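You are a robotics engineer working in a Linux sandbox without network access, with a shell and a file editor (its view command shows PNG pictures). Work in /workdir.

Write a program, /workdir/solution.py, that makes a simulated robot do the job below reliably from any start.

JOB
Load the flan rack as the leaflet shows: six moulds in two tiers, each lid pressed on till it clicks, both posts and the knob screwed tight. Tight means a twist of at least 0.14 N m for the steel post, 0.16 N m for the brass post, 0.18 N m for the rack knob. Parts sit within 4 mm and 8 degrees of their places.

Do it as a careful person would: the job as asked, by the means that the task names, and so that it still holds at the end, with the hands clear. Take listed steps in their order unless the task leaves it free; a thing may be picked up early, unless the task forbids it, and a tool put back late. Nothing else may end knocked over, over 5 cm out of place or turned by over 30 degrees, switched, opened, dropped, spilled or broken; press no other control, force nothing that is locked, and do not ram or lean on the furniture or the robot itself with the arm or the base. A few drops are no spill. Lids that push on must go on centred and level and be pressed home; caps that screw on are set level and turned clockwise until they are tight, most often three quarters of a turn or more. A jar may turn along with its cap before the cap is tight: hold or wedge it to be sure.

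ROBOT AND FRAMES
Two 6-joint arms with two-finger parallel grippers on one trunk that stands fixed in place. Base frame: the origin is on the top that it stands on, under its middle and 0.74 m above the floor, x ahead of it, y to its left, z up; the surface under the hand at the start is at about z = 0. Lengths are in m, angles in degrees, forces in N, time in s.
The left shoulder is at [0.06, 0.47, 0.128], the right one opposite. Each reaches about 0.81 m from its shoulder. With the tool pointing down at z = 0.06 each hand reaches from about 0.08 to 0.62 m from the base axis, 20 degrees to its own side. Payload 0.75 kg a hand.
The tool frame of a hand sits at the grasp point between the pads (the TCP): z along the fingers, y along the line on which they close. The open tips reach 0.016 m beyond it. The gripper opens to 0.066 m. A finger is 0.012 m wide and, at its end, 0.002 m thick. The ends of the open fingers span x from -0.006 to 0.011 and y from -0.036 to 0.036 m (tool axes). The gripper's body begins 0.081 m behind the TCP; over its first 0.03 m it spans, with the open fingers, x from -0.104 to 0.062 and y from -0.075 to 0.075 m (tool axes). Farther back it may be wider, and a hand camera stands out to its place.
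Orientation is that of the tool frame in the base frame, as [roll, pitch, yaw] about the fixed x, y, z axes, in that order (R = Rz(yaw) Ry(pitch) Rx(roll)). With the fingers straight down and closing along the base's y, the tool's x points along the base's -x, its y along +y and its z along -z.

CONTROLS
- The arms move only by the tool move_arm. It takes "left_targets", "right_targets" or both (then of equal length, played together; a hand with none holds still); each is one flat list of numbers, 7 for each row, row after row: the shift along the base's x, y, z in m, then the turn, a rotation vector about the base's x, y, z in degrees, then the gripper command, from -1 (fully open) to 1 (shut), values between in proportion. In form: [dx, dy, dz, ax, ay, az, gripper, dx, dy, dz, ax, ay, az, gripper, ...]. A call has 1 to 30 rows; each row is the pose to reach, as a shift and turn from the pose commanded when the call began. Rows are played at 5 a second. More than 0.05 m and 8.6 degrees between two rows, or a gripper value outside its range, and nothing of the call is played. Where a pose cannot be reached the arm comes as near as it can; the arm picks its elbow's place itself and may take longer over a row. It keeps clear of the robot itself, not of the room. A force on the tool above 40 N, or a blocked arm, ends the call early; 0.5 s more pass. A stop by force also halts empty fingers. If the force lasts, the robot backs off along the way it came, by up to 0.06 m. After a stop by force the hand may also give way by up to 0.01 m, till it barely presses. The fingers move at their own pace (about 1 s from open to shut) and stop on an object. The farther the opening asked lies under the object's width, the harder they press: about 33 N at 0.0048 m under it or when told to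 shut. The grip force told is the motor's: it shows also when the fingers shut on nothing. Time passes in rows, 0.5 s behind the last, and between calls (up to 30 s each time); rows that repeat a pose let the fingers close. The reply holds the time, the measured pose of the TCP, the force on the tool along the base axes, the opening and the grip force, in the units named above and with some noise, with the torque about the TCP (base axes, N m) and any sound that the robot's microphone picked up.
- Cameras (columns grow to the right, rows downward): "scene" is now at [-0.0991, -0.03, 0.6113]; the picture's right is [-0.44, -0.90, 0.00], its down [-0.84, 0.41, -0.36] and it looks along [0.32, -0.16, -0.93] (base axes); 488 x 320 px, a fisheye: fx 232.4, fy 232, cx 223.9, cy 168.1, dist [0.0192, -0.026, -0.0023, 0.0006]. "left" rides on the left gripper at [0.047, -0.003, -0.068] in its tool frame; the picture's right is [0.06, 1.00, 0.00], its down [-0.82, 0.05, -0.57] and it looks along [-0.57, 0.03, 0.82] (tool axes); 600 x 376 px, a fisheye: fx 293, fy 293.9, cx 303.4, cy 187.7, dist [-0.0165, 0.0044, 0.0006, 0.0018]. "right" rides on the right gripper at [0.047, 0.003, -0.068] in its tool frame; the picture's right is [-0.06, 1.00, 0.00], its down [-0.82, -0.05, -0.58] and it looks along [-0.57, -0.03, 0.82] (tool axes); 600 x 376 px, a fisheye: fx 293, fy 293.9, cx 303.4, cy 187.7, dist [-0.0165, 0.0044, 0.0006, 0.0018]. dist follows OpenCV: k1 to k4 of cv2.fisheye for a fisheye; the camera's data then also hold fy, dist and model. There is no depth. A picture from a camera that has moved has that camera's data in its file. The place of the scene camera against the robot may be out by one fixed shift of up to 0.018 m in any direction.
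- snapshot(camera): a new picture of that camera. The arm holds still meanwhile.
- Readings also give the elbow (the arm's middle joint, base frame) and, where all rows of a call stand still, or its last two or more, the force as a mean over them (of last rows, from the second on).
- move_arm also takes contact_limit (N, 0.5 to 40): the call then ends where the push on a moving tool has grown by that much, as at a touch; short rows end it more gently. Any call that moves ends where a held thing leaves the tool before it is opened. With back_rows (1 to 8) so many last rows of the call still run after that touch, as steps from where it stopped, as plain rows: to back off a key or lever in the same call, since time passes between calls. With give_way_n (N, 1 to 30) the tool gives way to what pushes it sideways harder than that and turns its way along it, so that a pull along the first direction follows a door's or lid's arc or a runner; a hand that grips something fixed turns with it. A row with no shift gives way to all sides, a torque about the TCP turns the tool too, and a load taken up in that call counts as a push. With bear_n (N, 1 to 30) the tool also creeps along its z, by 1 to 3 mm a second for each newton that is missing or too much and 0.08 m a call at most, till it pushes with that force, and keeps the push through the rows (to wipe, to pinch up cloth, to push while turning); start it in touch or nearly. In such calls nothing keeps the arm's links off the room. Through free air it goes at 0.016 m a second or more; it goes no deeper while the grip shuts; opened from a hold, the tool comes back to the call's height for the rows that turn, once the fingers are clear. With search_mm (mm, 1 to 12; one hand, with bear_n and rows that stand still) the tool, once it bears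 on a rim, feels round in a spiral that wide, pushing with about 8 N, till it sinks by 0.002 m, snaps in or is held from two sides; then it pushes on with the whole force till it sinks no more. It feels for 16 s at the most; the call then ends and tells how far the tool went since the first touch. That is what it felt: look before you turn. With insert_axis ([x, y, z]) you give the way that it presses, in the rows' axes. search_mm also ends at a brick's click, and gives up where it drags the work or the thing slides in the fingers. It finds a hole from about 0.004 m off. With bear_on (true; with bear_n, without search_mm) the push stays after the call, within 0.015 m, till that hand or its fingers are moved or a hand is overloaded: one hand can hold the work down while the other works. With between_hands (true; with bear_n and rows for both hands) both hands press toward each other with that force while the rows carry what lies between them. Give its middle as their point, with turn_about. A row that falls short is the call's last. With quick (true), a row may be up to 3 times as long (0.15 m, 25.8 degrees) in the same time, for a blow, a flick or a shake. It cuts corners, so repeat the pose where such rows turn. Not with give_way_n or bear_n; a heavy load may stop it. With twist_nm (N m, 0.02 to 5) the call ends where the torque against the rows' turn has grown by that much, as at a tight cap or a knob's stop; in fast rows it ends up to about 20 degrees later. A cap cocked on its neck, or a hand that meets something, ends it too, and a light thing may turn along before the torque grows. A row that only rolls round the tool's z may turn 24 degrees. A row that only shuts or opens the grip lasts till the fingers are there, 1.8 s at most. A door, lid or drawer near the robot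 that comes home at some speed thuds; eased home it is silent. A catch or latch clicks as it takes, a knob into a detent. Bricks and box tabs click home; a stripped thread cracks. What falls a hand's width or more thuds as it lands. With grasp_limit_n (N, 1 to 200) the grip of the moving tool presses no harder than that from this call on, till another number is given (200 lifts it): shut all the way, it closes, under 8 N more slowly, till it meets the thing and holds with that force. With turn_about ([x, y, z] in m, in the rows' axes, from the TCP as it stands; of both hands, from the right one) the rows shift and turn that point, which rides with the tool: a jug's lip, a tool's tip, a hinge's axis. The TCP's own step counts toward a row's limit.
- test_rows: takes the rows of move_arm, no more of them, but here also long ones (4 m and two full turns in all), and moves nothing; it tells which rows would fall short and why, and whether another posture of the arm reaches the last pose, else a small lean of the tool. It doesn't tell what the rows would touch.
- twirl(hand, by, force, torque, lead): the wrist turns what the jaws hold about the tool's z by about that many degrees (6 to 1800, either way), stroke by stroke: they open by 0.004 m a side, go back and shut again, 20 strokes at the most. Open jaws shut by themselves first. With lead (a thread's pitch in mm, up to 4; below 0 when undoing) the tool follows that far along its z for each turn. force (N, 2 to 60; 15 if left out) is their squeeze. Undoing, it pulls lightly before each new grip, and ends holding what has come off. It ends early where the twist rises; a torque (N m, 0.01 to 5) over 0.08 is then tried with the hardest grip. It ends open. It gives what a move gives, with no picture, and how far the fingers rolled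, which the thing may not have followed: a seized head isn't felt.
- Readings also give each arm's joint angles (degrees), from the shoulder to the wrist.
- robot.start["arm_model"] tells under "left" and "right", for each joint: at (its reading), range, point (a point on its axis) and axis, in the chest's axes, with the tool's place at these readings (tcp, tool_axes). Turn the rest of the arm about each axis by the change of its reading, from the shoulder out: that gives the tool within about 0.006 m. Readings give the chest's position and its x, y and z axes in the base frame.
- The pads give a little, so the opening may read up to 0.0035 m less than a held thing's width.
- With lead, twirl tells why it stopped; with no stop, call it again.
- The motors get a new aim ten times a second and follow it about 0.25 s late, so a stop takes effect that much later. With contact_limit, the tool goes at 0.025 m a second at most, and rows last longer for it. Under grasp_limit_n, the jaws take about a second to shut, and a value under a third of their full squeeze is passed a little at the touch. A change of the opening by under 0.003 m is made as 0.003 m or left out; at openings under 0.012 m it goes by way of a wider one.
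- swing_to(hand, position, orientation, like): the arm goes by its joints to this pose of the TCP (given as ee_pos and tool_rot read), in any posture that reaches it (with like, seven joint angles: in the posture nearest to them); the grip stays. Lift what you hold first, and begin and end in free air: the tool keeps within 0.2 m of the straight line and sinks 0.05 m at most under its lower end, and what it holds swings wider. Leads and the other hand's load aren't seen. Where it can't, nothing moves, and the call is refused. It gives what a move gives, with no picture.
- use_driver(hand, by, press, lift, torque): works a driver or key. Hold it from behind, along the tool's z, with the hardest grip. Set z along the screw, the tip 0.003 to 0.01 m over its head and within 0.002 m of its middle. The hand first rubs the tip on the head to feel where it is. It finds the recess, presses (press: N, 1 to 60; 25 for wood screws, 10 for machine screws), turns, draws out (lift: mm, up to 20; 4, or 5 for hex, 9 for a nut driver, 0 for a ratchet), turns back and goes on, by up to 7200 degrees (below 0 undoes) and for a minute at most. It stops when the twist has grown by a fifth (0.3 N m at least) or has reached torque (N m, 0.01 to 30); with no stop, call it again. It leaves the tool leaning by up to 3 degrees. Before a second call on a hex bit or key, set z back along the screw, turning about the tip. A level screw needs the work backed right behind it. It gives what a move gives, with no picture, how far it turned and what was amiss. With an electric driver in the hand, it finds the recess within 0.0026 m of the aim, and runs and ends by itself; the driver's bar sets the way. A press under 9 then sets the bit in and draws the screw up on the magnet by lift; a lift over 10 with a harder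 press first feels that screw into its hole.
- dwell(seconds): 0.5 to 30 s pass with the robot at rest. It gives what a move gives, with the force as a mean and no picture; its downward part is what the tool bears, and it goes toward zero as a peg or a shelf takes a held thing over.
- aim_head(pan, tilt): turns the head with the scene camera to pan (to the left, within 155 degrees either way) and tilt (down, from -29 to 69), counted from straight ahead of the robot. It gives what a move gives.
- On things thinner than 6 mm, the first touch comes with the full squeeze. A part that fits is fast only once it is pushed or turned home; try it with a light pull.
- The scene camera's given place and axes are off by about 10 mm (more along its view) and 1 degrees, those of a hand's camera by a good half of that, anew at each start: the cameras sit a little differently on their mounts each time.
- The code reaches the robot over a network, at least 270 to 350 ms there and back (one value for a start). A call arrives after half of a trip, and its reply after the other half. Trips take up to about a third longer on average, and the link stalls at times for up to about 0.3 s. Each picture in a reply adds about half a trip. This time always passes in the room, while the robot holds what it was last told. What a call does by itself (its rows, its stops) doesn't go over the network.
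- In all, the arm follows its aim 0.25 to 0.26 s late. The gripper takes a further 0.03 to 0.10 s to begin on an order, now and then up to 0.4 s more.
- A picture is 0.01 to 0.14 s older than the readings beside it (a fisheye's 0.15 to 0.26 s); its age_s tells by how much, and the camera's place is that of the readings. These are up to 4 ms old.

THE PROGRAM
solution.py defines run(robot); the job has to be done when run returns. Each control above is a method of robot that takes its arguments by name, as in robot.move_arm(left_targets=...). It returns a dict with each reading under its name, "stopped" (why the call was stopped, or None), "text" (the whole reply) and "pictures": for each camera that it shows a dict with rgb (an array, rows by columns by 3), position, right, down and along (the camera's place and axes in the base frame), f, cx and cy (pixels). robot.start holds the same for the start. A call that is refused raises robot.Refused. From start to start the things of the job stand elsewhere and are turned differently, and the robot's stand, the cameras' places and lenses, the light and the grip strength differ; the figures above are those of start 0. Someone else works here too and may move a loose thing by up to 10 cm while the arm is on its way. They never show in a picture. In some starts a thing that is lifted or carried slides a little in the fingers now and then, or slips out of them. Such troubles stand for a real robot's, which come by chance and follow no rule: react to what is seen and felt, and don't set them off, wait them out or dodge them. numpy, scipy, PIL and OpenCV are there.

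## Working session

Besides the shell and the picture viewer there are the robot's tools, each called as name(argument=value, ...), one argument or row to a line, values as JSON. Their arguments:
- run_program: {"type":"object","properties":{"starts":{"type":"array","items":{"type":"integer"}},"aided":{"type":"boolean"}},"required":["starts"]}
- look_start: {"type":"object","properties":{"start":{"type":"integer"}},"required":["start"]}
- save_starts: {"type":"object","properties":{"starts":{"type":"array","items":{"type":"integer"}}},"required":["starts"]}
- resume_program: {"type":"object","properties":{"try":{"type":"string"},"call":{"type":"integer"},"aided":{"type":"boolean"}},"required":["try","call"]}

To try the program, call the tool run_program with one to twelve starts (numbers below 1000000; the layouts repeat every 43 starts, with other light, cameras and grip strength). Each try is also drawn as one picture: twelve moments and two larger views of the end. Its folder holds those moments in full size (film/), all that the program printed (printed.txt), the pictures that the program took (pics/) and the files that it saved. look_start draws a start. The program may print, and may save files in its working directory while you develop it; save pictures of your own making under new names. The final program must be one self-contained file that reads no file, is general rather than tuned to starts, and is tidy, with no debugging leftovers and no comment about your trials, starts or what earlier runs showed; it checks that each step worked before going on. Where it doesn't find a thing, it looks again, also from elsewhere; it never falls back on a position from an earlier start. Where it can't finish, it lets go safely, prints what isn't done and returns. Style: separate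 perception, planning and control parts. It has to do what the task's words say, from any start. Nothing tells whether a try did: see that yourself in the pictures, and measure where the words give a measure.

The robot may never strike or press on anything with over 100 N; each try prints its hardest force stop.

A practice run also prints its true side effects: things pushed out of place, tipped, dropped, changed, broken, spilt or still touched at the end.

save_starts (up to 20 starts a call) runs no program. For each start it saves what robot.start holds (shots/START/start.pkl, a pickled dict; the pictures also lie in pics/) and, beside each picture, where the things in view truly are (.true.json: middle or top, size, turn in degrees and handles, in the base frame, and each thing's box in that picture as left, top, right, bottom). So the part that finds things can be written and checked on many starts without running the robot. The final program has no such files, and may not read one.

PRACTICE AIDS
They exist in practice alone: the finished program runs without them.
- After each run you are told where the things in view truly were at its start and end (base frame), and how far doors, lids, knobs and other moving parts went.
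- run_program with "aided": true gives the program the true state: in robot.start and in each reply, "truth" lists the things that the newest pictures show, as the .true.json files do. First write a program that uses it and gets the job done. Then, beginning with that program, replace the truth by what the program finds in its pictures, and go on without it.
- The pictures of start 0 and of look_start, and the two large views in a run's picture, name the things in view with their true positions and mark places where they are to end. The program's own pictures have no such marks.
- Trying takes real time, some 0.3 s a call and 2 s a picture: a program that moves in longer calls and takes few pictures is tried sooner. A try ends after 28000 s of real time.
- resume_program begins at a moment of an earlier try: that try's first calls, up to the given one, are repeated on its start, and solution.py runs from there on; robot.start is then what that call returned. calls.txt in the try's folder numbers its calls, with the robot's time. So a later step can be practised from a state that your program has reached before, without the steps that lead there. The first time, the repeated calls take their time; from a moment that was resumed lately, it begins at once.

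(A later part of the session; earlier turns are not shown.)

View /workdir/my/a.png

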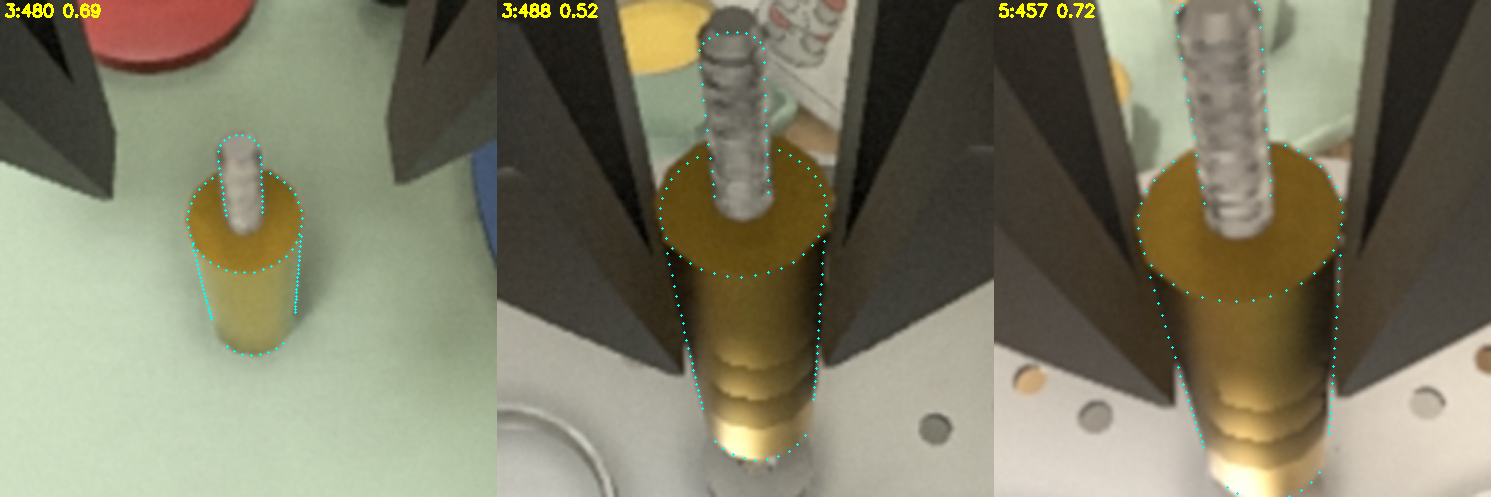

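```bash
cd /workdir; wc -l src/*.py; cat src/a_geometry.py src/b_picture.py src/c_parts.py
```

```text
  168 src/a_geometry.py
  156 src/b_picture.py
  293 src/c_parts.py
  340 src/d_search.py
  184 src/e_plan.py
  206 src/f_arm.py
  477 src/g_job.py
 1824 total
"""Load the flan rack: two tiers of three lidded moulds, two posts, shelf, cover and knob.

The file has five parts: geometry, perception, planning, control and the job itself.
Poses are 4 x 4 matrices in the robot's base frame; lengths are in m, angles in rad.
"""
from collections import namedtuple
from functools import partial
from itertools import product

import cv2
import numpy as np
from scipy.ndimage import gaussian_filter1d, maximum_filter1d
from scipy.optimize import least_squares
from scipy.spatial.transform import Rotation

# ======================================================================================
# Geometry
# ======================================================================================
MM = 0.001
DEG = np.pi / 180
UP = np.array([0.0, 0.0, 1.0])


class Trouble(Exception):
    """A step did not work."""


def rot(vector):
    return cv2.Rodrigues(np.array(vector, float))[0]


def rotvec(matrix):
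    return Rotation.from_matrix(matrix).as_rotvec()


def pose(position=(0, 0, 0), rotation=None):
    frame = np.eye(4)
    frame[:3, 3] = position
    if rotation is not None:
        frame[:3, :3] = rotation
    return frame


def inverse(frame):
    return pose(-frame[:3, :3].T @ frame[:3, 3], frame[:3, :3].T)


def apply(frame, points):
    return np.asarray(points) @ frame[:3, :3].T + frame[:3, 3]


def nudged(frame, step):
    """The frame shifted by step[:3] and turned about its own origin by step[3:]."""
    return pose(frame[:3, 3] + step[:3], rot(step[3:]) @ frame[:3, :3])


def step_between(start, end):
    return np.r_[end[:3, 3] - start[:3, 3], rotvec(end[:3, :3] @ start[:3, :3].T)]


def raised(frame, height):
    return pose(frame[:3, 3] + height * UP, frame[:3, :3])


def upright(position, yaw=0.0):
    return pose(position, rot(yaw * UP))


def yaw_of(frame):
    return np.arctan2(frame[1, 0] - frame[0, 1], frame[0, 0] + frame[1, 1])


def tilt_of(frame):
    return np.arccos(np.clip(frame[2, 2], -1, 1))


def wrap(angle, period=2 * np.pi):
    return (angle + period / 2) % period - period / 2


def heading(angle):
    return np.stack([np.cos(angle), np.sin(angle), 0 * angle], -1)


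def flat_distance(a, b):
    return np.hypot(a[0] - b[0], a[1] - b[1])


def span(half, step):
    count = int(round(half / step))
    return np.arange(-count, count + 1) * step


def turned(frame, yaw):
    """The frame turned about its own z."""
    return frame @ upright((0, 0, 0), yaw)


def tool_rotation(yaw, lean=0.0):
    """Fingers down, the camera looking toward yaw, the tips leaning that way by lean."""
    return rot(yaw * UP) @ rot([0, -lean, 0]) @ np.diag([-1.0, 1.0, -1.0])


def tool_yaw(tool):
    return yaw_of(tool[:3, :3] @ tool_rotation(0))


class Kinematics:
    """The six moving joints of one arm, from the robot's own arm model.

    swing and spin tell which way the first joint turns about the vertical, and the last about the tool's z.
    """

    JOINTS = [0, 1, 3, 4, 5, 6]
    STRAIGHTEST = 14 * DEG

    def __init__(self, model, chest):
        def pick(key):
            return np.array(model[key], float)[self.JOINTS]
        self.home = pick('at') * DEG
        self.points = pick('point') + chest
        self.axes = pick('axis') / np.linalg.norm(pick('axis'), axis=1)[:, None]
        self.low, self.high = pick('range').T * DEG
        axes = Rotation.from_matrix(np.array(model['tool_axes']).T).as_matrix()
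        self.tool = pose(np.array(model['tcp']) + chest, axes)
        self.axes[5] = axes[:, 2] * np.sign(self.axes[5] @ axes[:, 2])
        self.points[5] = self.tool[:3, 3]
        self.shoulder = self.points[1]
        self.swing, self.spin = np.sign(self.axes[0, 2]), np.sign(self.axes[5] @ axes[:, 2])
        self.wrist = np.r_[apply(inverse(self.tool), self.points[4]), 1]
        self.longest = self.stretch(self.forward(np.r_[self.home[:2], self.STRAIGHTEST, self.home[3:]]))

    def chain(self, q):
        """The tool's pose and its Jacobian."""
        turn, shift, points, axes = np.eye(3), np.zeros(3), [], []
        for axis, point, angle in zip(self.axes, self.points, q - self.home):
            points.append(turn @ point + shift)
            axes.append(turn @ axis)
            turn = turn @ rot(axis * angle)
            shift = points[-1] - turn @ point
        tool = pose(shift, turn) @ self.tool
        return tool, np.vstack([np.cross(axes, tool[:3, 3] - points).T, np.array(axes).T])

    def forward(self, q):
        return self.chain(q)[0]

    def stretch(self, tools):
        """How far from the shoulder the wrist is at these tool poses."""
        return np.linalg.norm((tools @ self.wrist)[..., :3] - self.shoulder, axis=-1)

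    def azimuth(self, point):
        return np.arctan2(point[1] - self.shoulder[1], point[0] - self.shoulder[0])

    def roll(self, tool):
        """How far the camera looks away from the direction in which the arm reaches."""
        return wrap(tool_yaw(tool) - self.azimuth(tool @ self.wrist))

    def solve(self, target, seed):
        """Joint angles near the seed that give this pose, or None."""
        q = np.array(seed, float)
        for _ in range(25):
            tool, jacobian = self.chain(q)
            error = step_between(tool, target)
            if np.abs(error).max() < 1e-6:
                return q
            change = np.linalg.solve(jacobian.T @ jacobian + 1e-7 * np.eye(6), jacobian.T @ error)
            q += change * min(1.0, 0.5 / np.abs(change).max())
        return None


# ======================================================================================
# Perception: pictures and edge fitting
# ======================================================================================
Edges = namedtuple('Edges', 'points along outward channel sign strength')
Fit = namedtuple('Fit', 'pose support matches spread')


class Picture:
    """A fisheye picture with the pose of its camera (x right, y down, z along the view)."""

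    def __init__(self, data, camera=None, joints=None, gap=None):
        self.camera, self.joints, self.gap = camera, joints, gap
        self.rgb = data['rgb'].astype(np.float32)
        self.focal = np.array([data['f'], data.get('fy', data['f'])])
        self.centre = np.array([data['cx'], data['cy']])
        self.dist = np.array(data['dist'], float)
        axes = np.array([data['right'], data['down'], data['along']], float).T
        self.pose = pose(data['position'], Rotation.from_matrix(axes).as_matrix())
        self.channels = {}
        self.hidden = np.zeros(self.rgb.shape[:2], np.float32)

    def pixels(self, points):
        """Pixels of points given in the camera's frame."""
        radius = np.maximum(np.hypot(points[..., 0], points[..., 1]), 1e-9)
        angle = np.arctan2(radius, points[..., 2])
        bent = angle * (1 + angle ** 2 * np.polyval(self.dist[::-1], np.minimum(angle, 1.4) ** 2))
        return points[..., :2] * (bent / radius)[..., None] * self.focal + self.centre

    def project(self, points):
        return self.pixels(apply(inverse(self.pose), points))

    def channel(self, name):
        if name not in self.channels:
            red, green, blue = self.rgb.transpose(2, 0, 1)
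            total = red + green + blue + 30
            self.channels[name] = {
                'colour': lambda: self.rgb,
                'light': lambda: total / 300,
                'shade': lambda: np.log(total),
                'red': lambda: 3 * (red - green) / total,
                'yellow': lambda: (6 * green - red - 5 * blue) / total,
                'warm': lambda: 3 * (red - blue) / total,
            }[name]()
        return self.channels[name]

    def softened(self, name):
        if (name, 'soft') not in self.channels:
            self.channels[name, 'soft'] = cv2.GaussianBlur(self.channel(name), (0, 0), 1.1)
        return self.channels[name, 'soft']

    def sample(self, image, pixels):
        grid = pixels.reshape(-1, pixels.shape[-2], 2).astype(np.float32)
        values = cv2.remap(image, grid[..., 0], grid[..., 1], cv2.INTER_LINEAR,
                           borderMode=cv2.BORDER_REPLICATE)
        return values.reshape(pixels.shape[:-1] + image.shape[2:])

    def shows(self, pixels):
        """Which pixels lie inside the lens's image and are not behind the fingers."""
        height, width = self.hidden.shape
        inside = np.all((pixels > 3) & (pixels < [width - 4, height - 4]), axis=-1)
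        inside &= np.linalg.norm((pixels - self.centre) / self.focal, axis=-1) < 1.04
        return inside & (self.sample(self.hidden, pixels) < 0.01)

    def find_edges(self, frame, edges, reach):
        """Search across each model edge; gives the pixels found, their normals and masks."""
        local = inverse(self.pose) @ frame
        at = self.pixels(apply(local, edges.points))
        along = self.pixels(apply(local, edges.points + 1e-4 * edges.along)) - at
        along /= np.linalg.norm(along, axis=1)[:, None] + 1e-12
        normal = along[:, ::-1] * [1, -1]
        outward = self.pixels(apply(local, edges.points + 1e-4 * edges.outward)) - at
        normal *= np.where((outward * normal).sum(1) < 0, -1, 1)[:, None]
        offsets = np.arange(-reach - 2, reach + 2.01, 0.5)
        grid = at[:, None] + offsets[None, :, None] * normal[:, None]
        image = self.channel(edges.channel)
        profile = sum(self.sample(image, grid + side * along[:, None])
                      for side in (-1.5, -0.5, 0.5, 1.5)) / 4
        slope = 2 * gaussian_filter1d(profile, 1.6, axis=1, order=1, mode='nearest')
        if edges.channel == 'colour':
            slope = np.linalg.norm(slope, axis=2) / (profile.mean((1, 2))[:, None] + 10)
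        slope = slope * edges.sign if edges.sign else np.abs(slope)
        merit = slope * np.exp(-0.5 * (offsets / (1.2 * reach)) ** 2)
        best = merit[:, 4:-4].argmax(1) + 4
        before, peak, after = (slope[np.arange(len(at)), best + k] for k in (-1, 0, 1))
        fine = np.clip(0.5 * (before - after) / (before - 2 * peak + after - 1e-12), -0.5, 0.5)
        found = at + (offsets[best] + 0.5 * fine)[:, None] * normal
        visible = self.shows(at)
        good = (peak >= np.maximum(before, after)) & (peak > edges.strength)
        return found, normal, visible & good & self.shows(found), visible


def circle_edges(radius, height, channel, sign, strength, count=72, centre=(0, 0)):
    outward = heading(np.arange(count) * 2 * np.pi / count)
    points = radius * outward + [centre[0], centre[1], height]
    return Edges(points, np.cross(UP, outward), outward, channel, sign, strength)


def line_edges(start, end, outward, channel, sign, strength, count=12, margin=0.1):
    start, end = np.array(start, float), np.array(end, float)
    points = start + np.linspace(margin, 1 - margin, count)[:, None] * (end - start)
    along = np.tile((end - start) / np.linalg.norm(end - start), (count, 1))
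    return Edges(points, along, np.tile(outward, (count, 1)), channel, sign, strength)


def only(edges, keep):
    return edges._replace(points=edges.points[keep], along=edges.along[keep],
                          outward=edges.outward[keep])


def facing(edges, eye):
    """How squarely each edge's outward side faces the eye, seen from above (tangent of the angle)."""
    sight = eye - edges.points
    return (sight * edges.outward).sum(1) / np.maximum(np.abs(sight[:, 2]), 1e-6)


def fit_edges(picture, model, guess, sigma, reaches, covered=None):
    """Fit a pose so that the model's edges lie on those in the picture.

    model(eye) lists the edges seen from a point in the model's frame; sigma is how far the
    pose may lie from the guess; covered(points) tells which points other parts hide.
    """
    step, to_camera = np.zeros(6), inverse(picture.pose)
    for reach in reaches:
        frame = nudged(guess, step)
        matches, visible = [], 0
        for edges in model(apply(inverse(frame), picture.pose[:3, 3])):
            if covered is not None and len(edges.points):
                edges = only(edges, ~covered(apply(frame, edges.points)))
            if len(edges.points):
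                found, normal, good, shown = picture.find_edges(frame, edges, reach)
                matches.append(np.hstack([edges.points, found, normal])[good])
                visible += shown.sum()
        if sum(map(len, matches)) < 8:
            return Fit(guess, 0.0, 0, sigma)
        points, found, normal = np.split(np.vstack(matches), [3, 5], axis=1)

        def misses(change):
            seen = picture.pixels(apply(to_camera @ nudged(guess, change), points))
            return ((seen - found) * normal).sum(1)

        for scale in np.maximum(reach * np.array([0.6, 0.35, 0.2, 0.12, 0.12]), 0.35):
            miss = misses(step)
            slopes = np.array([misses(step + 1e-6 * unit) - miss for unit in np.eye(6)]).T / 1e-6
            weight = 1 / (1 + (miss / scale) ** 2) / max(scale, 0.6) ** 2
            information = slopes.T @ (slopes * weight[:, None])
            step = step - np.linalg.solve(information + np.diag(sigma ** -2.0),
                                          slopes.T @ (weight * miss) + step / sigma ** 2)
    close = (np.abs(misses(step)) < 0.9).sum()
    spread = np.sqrt(np.diag(np.linalg.inv(information + np.diag(sigma ** -2.0))))
    return Fit(nudged(guess, step), close / max(visible, 1), close, spread)


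def sigmas(flat, height, tilt, turn=1e-6):
    return np.array([flat, flat, height, tilt, tilt, turn], float)


# ======================================================================================
# Perception: the parts (each in its own frame, with the origin in the middle of its foot)
# ======================================================================================
PLATE_RADIUS = 90 * MM
RING_CIRCLE, HOLE_CIRCLE = 56 * MM, 70 * MM
BASE_TOP = 14 * MM
SHEET = 2 * MM
HUB_TOP = 14 * MM
STEEL_BODY, BRASS_BODY, STUD = 68 * MM, 57 * MM, 24 * MM
MOULD_TOP = 42 * MM
TRAY_FLOOR = 6 * MM
FULL_GAP = 66 * MM
TRUNK_RADIUS = 50 * MM


def arc(radius, height, eye, low=-np.inf, high=np.inf, channel='colour', sign=1, strength=0.03,
        count=48, centre=(0, 0)):
    """That part of a circle whose outside faces the eye by between low and high."""
    edges = circle_edges(radius, height, channel, sign, strength, count, centre)
    faces = facing(edges, eye)
    return only(edges, (faces > low) & (faces < high))


def flanks(radius, low, high, eye, count=12):
    """The two outlines of an upright cylinder."""
    spread = np.arccos(min(radius / np.hypot(eye[0], eye[1]), 1.0))
    sides = heading(np.arctan2(eye[1], eye[0]) + np.array([spread, -spread]))
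    return [line_edges(radius * side + low * UP, radius * side + high * UP, side, 'colour', 1, 0.025,
                       count) for side in sides]


def ring_centres(top):
    return RING_CIRCLE * heading(np.arange(3) * 120 * DEG) + top * UP


def ring_edges(top, eye):
    walls = ((23.1, 0, -np.inf, -0.1, -1), (24.5, 6.8, -np.inf, -0.1, 1),
             (26, 0, 0.3, np.inf, 1), (26, 6.8, 0.3, np.inf, -1))
    return [arc(radius * MM, top + height * MM, eye, low, high, 'shade', sign, 0.03, 40, centre)
            for centre in ring_centres(top) for radius, height, low, high, sign in walls]


def hub_edges(eye):
    return [arc(11 * MM, HUB_TOP, eye, strength=0.02, count=36),
            arc(3.5 * MM, HUB_TOP, eye, count=24)]


def base_edges(eye):
    return [arc(PLATE_RADIUS, BASE_TOP, eye, channel='warm', strength=0.02, count=120)
            ] + ring_edges(BASE_TOP, eye)


def ringed_edges(eye):
    return [arc(PLATE_RADIUS, SHEET, eye, count=120)] + ring_edges(SHEET, eye)


def shelf_edges(eye):
    holes = [arc(3.8 * MM, SHEET, eye, count=10, centre=radius * MM * way)
             for radius in (40, 57.8, 75.9) for way in heading(np.array([60, 180, 300]) * DEG)]
    return ringed_edges(eye) + hub_edges(eye) + holes


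def hubbed_edges(eye):
    return [arc(PLATE_RADIUS, SHEET, eye, count=120)] + hub_edges(eye)


def cover_edges(eye):
    holes = [arc(4.2 * MM, SHEET, eye, low=0, channel='warm', sign=-1, strength=0.04, count=12, centre=centre)
             for centre in HOLE_CIRCLE * heading(np.arange(12) * 30 * DEG)]
    return [arc(PLATE_RADIUS, SHEET, eye, channel='warm', strength=0.04, count=120)] + hub_edges(eye) + holes


def mould_edges(eye):
    return [arc(26.5 * MM, MOULD_TOP, eye, channel='yellow', sign=-1, strength=0.04, count=72)]


def close_mould_edges(eye):
    return [arc(26.4 * MM, MOULD_TOP, eye, low=-0.3, channel='yellow', sign=-1, strength=0.04, count=72),
            arc(26.8 * MM, MOULD_TOP, eye, high=0.1, strength=0.02, count=72),
            arc(24.7 * MM, 35.8 * MM, eye, high=-0.2, channel='shade', strength=0.015, count=72),
            arc(22 * MM, 0, eye, low=0.3)]


def lid_edges(eye):
    return [arc(29.8 * MM, 6 * MM, eye, high=0, channel='red', sign=-1, count=72),
            arc(29.8 * MM, 0, eye, low=0.02, channel='red', sign=-1, count=72),
            arc(8.6 * MM, 20.7 * MM, eye, channel='shade', sign=0, strength=0.02, count=30)]


def close_lid_edges(eye):
    return [arc(29.8 * MM, 6 * MM, eye, channel='red', sign=-1, count=72),
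            arc(8.2 * MM, 21 * MM, eye, channel='shade', strength=0.012, count=30)]


def post_edges(body, eye):
    shoulder = arc(9.5 * MM, body, eye, count=40)
    stud = [(np.eye(4), 3 * MM, body, body + STUD)]
    return ([only(shoulder, ~behind(eye, shoulder.points, stud)), arc(9.5 * MM, 0, eye, low=0.15, count=30),
             arc(3 * MM, body + STUD - MM, eye, high=-0.1, count=20)]
            + flanks(9.5 * MM, 0, body, eye, 20) + flanks(3 * MM, body, body + STUD, eye, 10))


def knob_edges(eye):
    return [arc(15.9 * MM, 28 * MM, eye, high=0.45, channel='shade', count=60)]


class Kind:
    """A sort of part. Sizes are given in mm and degrees.

    solids are its cylinders (radius, from, to) and period the turn after which it looks the same.
    edges(eye) lists what shows of it, and held_edges(eye) what it is found by in the fingers.
    It is gripped where it is width wide, with the finger tips at the height tips, with squeeze N
    and the hand leaning by lean at most. It first meets its seat at the height entry over it, and
    sinks to the height rest; the next part sits on it at the height bears. twist is the torque
    in N m at which it is tight, if it is screwed on.
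    """

    def __init__(self, name, solids, edges, held_edges=None, period=0, width=0, tips=0, squeeze=0, lean=0,
                 entry=0, rest=0, bears=0, twist=0):
        self.name, self.squeeze, self.twist = name, squeeze, twist
        self.edges, self.held_edges = edges, held_edges or edges
        self.solids = [tuple(size * MM for size in solid) for solid in solids]
        self.width, self.tips, self.entry, self.rest, self.bears = np.array([width, tips, entry, rest, bears]) * MM
        self.period, self.lean = period * DEG, lean * DEG
        self.radius, self.height = max(solid[0] for solid in self.solids), self.solids[-1][2]
        self.opening = min(self.width + 18 * MM, FULL_GAP)
        self.clear = self.height - self.tips + 8 * MM


RINGED = Kind('ringed plate', [(90, 0, 2)], ringed_edges, period=120)
BASE = Kind('base', [(90, 0, 14), (3, 14, 26)], base_edges, period=120, bears=14)
SHELF = Kind('shelf', [(90, 0, 2), (11, 2, 14)], shelf_edges, hubbed_edges, period=120,
             width=22, tips=4, squeeze=30, lean=32, entry=24, bears=14)
COVER = Kind('cover', [(90, 0, 2), (11, 2, 14)], cover_edges, hubbed_edges, period=30,
             width=22, tips=4, squeeze=30, lean=32, entry=24, bears=14)
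MOULD = Kind('mould', [(24, 0, 20), (27, 20, 42)], mould_edges, close_mould_edges,
             width=51, tips=22, squeeze=15, lean=16, entry=7, bears=36.8)
LID = Kind('lid', [(30, 0, 7), (8.7, 7, 21)], lid_edges, close_lid_edges,
           width=16, tips=9.5, squeeze=25, lean=16, entry=5, rest=2)
STEEL = Kind('steel post', [(9.5, 0, 68), (3, 68, 92)], partial(post_edges, STEEL_BODY),
             width=19, tips=48, squeeze=40, lean=12, entry=12, rest=5.5, bears=68, twist=0.14)
BRASS = Kind('brass post', [(9.5, 0, 57), (3, 57, 81)], partial(post_edges, BRASS_BODY),
             width=19, tips=36, squeeze=40, lean=12, entry=10, rest=5, bears=57, twist=0.16)
KNOB = Kind('knob', [(11, 0, 19), (16.5, 19, 29)], knob_edges,
            width=32, tips=14, squeeze=18, lean=16, entry=10, rest=5, twist=0.18)
STOCK = {COVER: 1, SHELF: 1, MOULD: 6, LID: 6, BRASS: 1, KNOB: 1, STEEL: 1}


class Thing:
    """A part, where it was last seen, and its home: the place on the table to which it can go back.

    It is staged once one hand has put it ready for the other.
    """

    def __init__(self, of_kind, at):
        self.kind, self.pose, self.home, self.staged = of_kind, at, at, False

    @property
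    def position(self):
        return self.pose[:3, 3]

    def solids(self):
        return [(self.pose,) + solid for solid in self.kind.solids]


class Rack:
    """The base and the parts that have been put on it, in their order."""

    def __init__(self, base):
        self.base, self.parts, self.level = base, [base], base.position[2]

    def level_pose(self):
        return upright([*self.base.position[:2], self.level], yaw_of(self.base.pose))

    def move_to(self, base_pose):
        for part in self.parts[1:]:
            part.pose = base_pose @ inverse(self.base.pose) @ part.pose
        self.base.pose = base_pose

    def bears(self, thing):
        return flat_distance(thing.position, self.base.position) < PLATE_RADIUS

    def tier(self):
        """The uppermost plate and what stands on it, in the base's frame."""
        tier = self.parts[max(k for k, part in enumerate(self.parts) if part.kind.period):]
        return [Thing(part.kind, inverse(self.base.pose) @ part.pose) for part in tier]

    def open_mould(self):
        """The first mould without a lid, while the lids of a tier are put on."""
        return self.parts[-3]

    def seat(self, kind):
        """Where the next part belongs, in the base's frame. Of the free rings the farthest comes first."""
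        tier = self.tier()
        if kind is MOULD:
            rings = [tier[0].pose @ pose(centre) for centre in ring_centres(tier[0].kind.solids[0][2])]
            free = [ring for ring in rings if all(flat_distance(ring[:3, 3], part.position) > 20 * MM for part in tier)]
            return max(free, key=lambda ring: (self.base.pose @ ring)[0, 3])
        under = tier[-3] if kind is LID else tier[0] if kind.twist else next(p for p in tier if p.kind.twist)
        return pose(under.position + under.kind.bears * UP)

    def edges(self, eye):
        """The edges that show of the uppermost tier, in the base's frame."""
        tier, groups = self.tier(), {}
        for part in tier:
            others = solids_of(other for other in tier[1:] if other is not part)
            for edges in part.kind.edges(apply(inverse(part.pose), eye)):
                points, turn = apply(part.pose, edges.points), part.pose[:3, :3].T
                rows = np.hstack([points, edges.along @ turn, edges.outward @ turn])
                groups.setdefault(edges[3:], []).append(rows[~behind(eye, points, others)])
        return [Edges(*np.split(np.vstack(rows), 3, axis=1), *look) for look, rows in groups.items()]


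def solids_of(things):
    return [solid for thing in things for solid in thing.solids()]


def behind(eye, points, solids, margin=1.2 * MM):
    """Which points have one of the cylinders between them and the eye."""
    hidden = np.zeros(len(points), bool)
    for frame, radius, low, high in solids:
        start = apply(inverse(frame), eye)
        sight = apply(inverse(frame), points) - start
        crossings = (np.array([[low], [high]]) - start[2]) / np.where(sight[:, 2] == 0, 1e-9, sight[:, 2])
        enter, leave = np.clip(np.sort(crossings, axis=0), 0, 0.998)
        nearest = np.clip(-sight[:, :2] @ start[:2] / ((sight[:, :2] ** 2).sum(1) + 1e-12), enter, leave)
        miss = np.linalg.norm(start[:2] + nearest[:, None] * sight[:, :2], axis=1)
        hidden |= (leave > enter) & (miss < radius + margin)
    return hidden


# ======================================================================================
# Perception: the robot's own fingers
# ======================================================================================
TIP = np.array([2.5, 0, 16]) * MM


def finger_corners(gap, side, heights):
    """The four corners of a finger's cross-section, at these heights over its tip (tool frame)."""
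    front, back = -1.42 * MM - 0.36 * heights, 8.53 * MM + 0.192 * heights
    inner, outer = gap / 2 + 0.1 * heights, gap / 2 + 1.68 * MM + 0.46 * heights
    return np.array([np.c_[x, side * y, TIP[2] - heights]
                     for x, y in ((front, inner), (back, inner), (back, outer), (front, outer))])


def finger_edges(gap):
    edges = []
    for side in (1, -1):
        front, back, outer, _ = finger_corners(gap, side, np.array([0, 25, 40]) * MM)
        edges += [line_edges(back[0], front[0], [0, -side, 0], 'light', 1, 0.04, 10, 0.2),
                  line_edges(front[0], front[2], [0, -side, 0], 'light', 1, 0.04, 20, 0.06),
                  line_edges(outer[0], outer[1], [1, side, 0], 'light', 1, 0.04, 16, 0.06)]
    return edges


def hide_fingers(picture, tool, gap):
    mask = np.zeros(picture.hidden.shape, np.uint8)
    for side in (1, -1):
        outline = picture.project(apply(tool, finger_corners(gap, side, np.arange(0, 73, 8) * MM)))
        for k in range(outline.shape[1] - 1):
            hull = cv2.convexHull(outline[:, k:k + 2].reshape(-1, 2).round().astype(np.int32))
            cv2.fillConvexPoly(mask, hull, 1)
    picture.hidden = cv2.dilate(mask, np.ones((9, 9), np.uint8)).astype(np.float32)


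def locate_fingers(picture, tool):
    picture.hidden[:] = 0
    edges = finger_edges(picture.gap)
    points, outward = (np.vstack([e[field] for e in edges]) for field in (0, 2))
    steps = np.arange(-15, 15.1, 1.5) * MM
    shifts = np.stack(np.meshgrid(steps, steps, steps), -1).reshape(-1, 1, 3)
    outside, inside = (picture.sample(picture.channel('shade'),
                                      picture.project(apply(tool, points + shifts + side * outward)))
                       for side in (1.2 * MM, -1.2 * MM))
    best = shifts[np.clip(outside - inside, -1, 1).sum(1).argmax(), 0]
    return fit_edges(picture, lambda eye: edges, tool @ pose(best),
                     sigmas(10 * MM, 10 * MM, 0.7 * DEG, 0.7 * DEG), (6, 4, 2, 2))


def finger_mount(pictures, kin, offsets):
    """The camera's pose in the frame of the fingers, from a picture that shows them well."""
    best, mount = 0.5, None
    for picture in pictures:
        fit = locate_fingers(picture, kin.forward(picture.joints + offsets))
        if fit.support > best:
            best, mount = fit.support, inverse(fit.pose) @ picture.pose
        if best > 0.93:
            break
    if mount is None:
        raise Trouble('the fingers do not show')
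    return mount
```

```bash
cd /workdir; cat src/f_arm.py
```

```text
# ======================================================================================
# Control: one arm
# ======================================================================================
class Arm:
    """Moves one arm, allowing for its joints' friction and sag and for errors in its readings.

    q is what the joints read and aim what their motors were told. A joint comes to rest short
    of its aim by its friction, its sag and a remainder, the bias, which is learnt on the way.
    """

    FRICTION = np.array([0.25, 0.64, 0.5, 0.08, 0.15, 0.4]) * DEG
    SAG = np.array([0, 2.3, 2.1, 0, 0, 0]) * DEG
    ROLL_RANGE = 162 * DEG
    SNUG = 0.07

    def __init__(self, robot, side):
        self.robot, self.side = robot, side
        self.kin = Kinematics(robot.start['arm_model'][side], np.array(robot.start['chest position']))
        self.offsets, self.grip = np.zeros(6), -1.0
        self.held = self.hold = None
        self.sounds, self.idle_twists = [], []
        self.read(robot.start)
        self.mount = inverse(self.tool) @ Picture(robot.start['pictures'][side]).pose
        self.guess_aim()

    def read(self, reply):
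        def value(name):
            return np.array(reply[self.side + '_' + name], float)
        seed = value('joint angles')[Kinematics.JOINTS] * DEG
        turn = Rotation.from_euler('xyz', value('tool_rot'), degrees=True).as_matrix()
        exact = self.kin.solve(pose(value('ee_pos'), turn), seed)
        self.q = seed if exact is None or np.abs(exact - seed).max() > 0.3 * DEG else exact
        self.gap, self.squeeze = float(value('finger_gap')), float(value('grip_force'))
        self.twist = -value('wrist_torque') @ turn[:, 2]
        if reply.get('heard'):
            self.sounds.append(str(reply['heard']))

    @property
    def tool(self):
        return self.kin.forward(self.q + self.offsets)

    def points(self):
        """Points on the hand and on what it holds, in the tool's frame."""
        hand = hand_points(max(self.gap, FULL_GAP * (1 - self.grip) / 2))
        return np.vstack([hand, load_points(self.held.kind, self.hold)]) if self.held else hand

    def pin(self, picture):
        """Give one of this arm's pictures its camera's pose by the present calibration."""
        tool = self.kin.forward(picture.joints + self.offsets)
        picture.pose = tool @ self.mount
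        hide_fingers(picture, tool, picture.gap)
        return picture

    def look(self):
        data = self.robot.snapshot(camera=self.side)['pictures'][self.side]
        return self.pin(Picture(data, self.side, self.q, self.gap))

    def sag(self, q):
        return -self.kin.chain(q)[1][2] * self.SAG

    def lag(self):
        return self.aim + self.sag(self.q) - self.q

    def guess_aim(self):
        """After a call that moved the motors' aim by itself, take it to lie where the arm rests."""
        self.aim, self.bias, self.aim_known = self.q - self.sag(self.q), np.zeros(6), False

    def relax(self):
        """Aim the motors at where the arm is, so that it presses on nothing."""
        aim = self.q - self.sag(self.q)
        if self.aim_known:
            self.play([aim])
        else:
            target = self.kin.forward(aim)
            angles = Rotation.from_matrix(target[:3, :3]).as_euler('xyz', degrees=True)
            try:
                self.read(self.robot.swing_to(hand=self.side, position=target[:3, 3].tolist(),
                                              orientation=angles.tolist(), like=np.insert(aim / DEG, 2, 0).tolist()))
            except self.robot.Refused:
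                return
            self.aim, self.aim_known = aim, True
        self.bias = np.zeros(6)

    def send(self, steps, aim, **options):
        """Play rows of shifts and turns that end at this aim."""
        rows = np.array([[*step[:3], *step[3:] / DEG, self.grip] for step in steps])
        try:
            reply = self.robot.move_arm(**{self.side + '_targets': rows.ravel().tolist()}, **options)
        except self.robot.Refused as refusal:
            raise Trouble('a move of the %s arm was refused: %s' % (self.side, refusal))
        self.read(reply)
        self.aim = aim
        if reply['stopped'] or 'bear_n' in options or 'out of reach' in reply['text']:
            self.guess_aim()
        if reply['stopped'] and 'bear_n' not in options:
            raise Trouble('the %s arm was stopped: %s' % (self.side, reply['stopped']))

    def play(self, aims, **options):
        start = self.kin.forward(self.aim)
        self.send([step_between(start, self.kin.forward(aim)) for aim in aims], aims[-1], **options)

    def posture(self, tool, seed):
        """The joint readings, near the seed, that give this pose."""
        q = self.kin.solve(tool, seed + self.offsets)
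        if q is None or q[2] < 0.6 * self.kin.STRAIGHTEST or np.any(
                (q - self.offsets < self.kin.low + 5 * DEG) | (q - self.offsets > self.kin.high - 5 * DEG)):
            raise Trouble('the %s arm cannot reach there' % self.side)
        return q - self.offsets

    def track(self, postures, share=1.0, slack=0.02 * DEG):
        """Lead each joint through the postures, its aim running ahead by what friction takes."""
        lead, last, aims = self.lag() - self.bias, self.q, []
        for q in postures:
            moves = np.abs(q - last) > slack
            lead = np.where(moves, lead + share * (np.sign(q - last) * self.FRICTION - lead), lead)
            last = np.where(moves, q, last)
            aims.append(last - self.sag(last) + self.bias + lead)
        self.play(aims)

    def follow(self, tools, touching=False):
        """Go through poses that are one row apart. Only a way through free air tells the bias."""
        postures = [self.q]
        for tool in tools:
            postures.append(self.posture(tool, postures[-1]))
        for first in range(1, len(postures), 29):
            start, stretch = self.q, postures[first:first + 29]
            self.track(stretch + stretch[-1:])
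            if not touching:
                last_step = stretch[-1] - ([start] * 4 + stretch)[-4]
                sure = (np.abs(last_step) > 0.25 * DEG) & (np.abs(self.q - start) > 0.15 * DEG)
                self.bias = np.where(sure, self.lag() - np.sign(last_step) * self.FRICTION,
                                     np.clip(self.bias, self.lag() - self.FRICTION, self.lag() + self.FRICTION))

    def move(self, target, pace=30 * MM, touching=False):
        self.follow(between(self.kin, self.tool, target, pace)[1:], touching)

    def settle(self, target, tolerance=0.8 * MM, tries=4):
        """Nudge the joints till the tool is over the target."""
        for _ in range(tries):
            miss = step_between(self.tool, target)
            if np.hypot(*miss[:2]) < tolerance and abs(miss[2]) < 2 * tolerance:
                break
            self.track([self.posture(target, self.q)] * 2, share=0.7, slack=0.05 * DEG)
            self.bias = np.clip(self.bias, self.lag() - self.FRICTION, self.lag() + self.FRICTION)

    def press(self, force, rows, **options):
        """Bear straight down for so many rows."""
        self.play([self.aim] * rows, bear_n=force, insert_axis=[0, 0, -1], **options)

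    def roll_left(self, way):
        """How far the wrist can still roll clockwise (way 1) or back (way -1), seen from above."""
        return self.ROLL_RANGE - way * self.kin.spin * self.aim[5]

    def roll(self, angle):
        count = max(int(np.ceil(abs(angle) / (20 * DEG))), 1)
        axis = self.kin.forward(self.aim)[:3, 2]
        self.send([np.r_[0, 0, 0, axis * angle * k / count] for k in range(1, count + 1)],
                  self.aim + np.eye(6)[5] * self.kin.spin * angle)

    def wind(self, goal):
        """Roll clockwise, in small steps once it goes hard, till the twist has reached the goal.

        It also ends where the fingers slip or the wrist runs out. Gives the twist that the
        thing has borne, over and above the wrist's own friction; 0 if it still runs free.
        """
        twists = []
        while len(twists) < 9 and not (len(twists) > 2 and np.mean(twists[-3:]) > goal):
            step = (20 if not twists else 4 if twists[-1] < goal else 1) * DEG
            if step > self.roll_left(1):
                break
            self.roll(step)
            twist = self.twist - np.mean(self.idle_twists)
            twists = twists + [twist] if twist > self.SNUG else []
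            if not twists:
                self.idle_twists.append(self.twist)
        return np.mean(twists[-3:]) if len(twists) > 2 else 0.0

    def clicked(self):
        return any('snap' in sound or 'click' in sound for sound in self.sounds)

    def aim_fingers(self, gap):
        """The fingers go to this gap in the course of the next move."""
        self.grip = 1 - 2 * gap / FULL_GAP

    def open(self, gap):
        self.relax()
        self.aim_fingers(gap)
        self.held = None
        for _ in range(3):
            self.play([self.aim] * 2)
            if self.gap > gap - 4 * MM:
                return
        raise Trouble('the %s hand does not open' % self.side)

    def shut(self, squeeze):
        self.relax()
        self.aim_fingers(0)
        for _ in range(3):
            self.play([self.aim] * 3, grasp_limit_n=squeeze)
            if self.squeeze > 0.6 * min(squeeze, 30):
                return

    def grips(self, kind):
        return self.grip > 0.99 and kind.width - 5 * MM < self.gap < kind.width + 4 * MM
```

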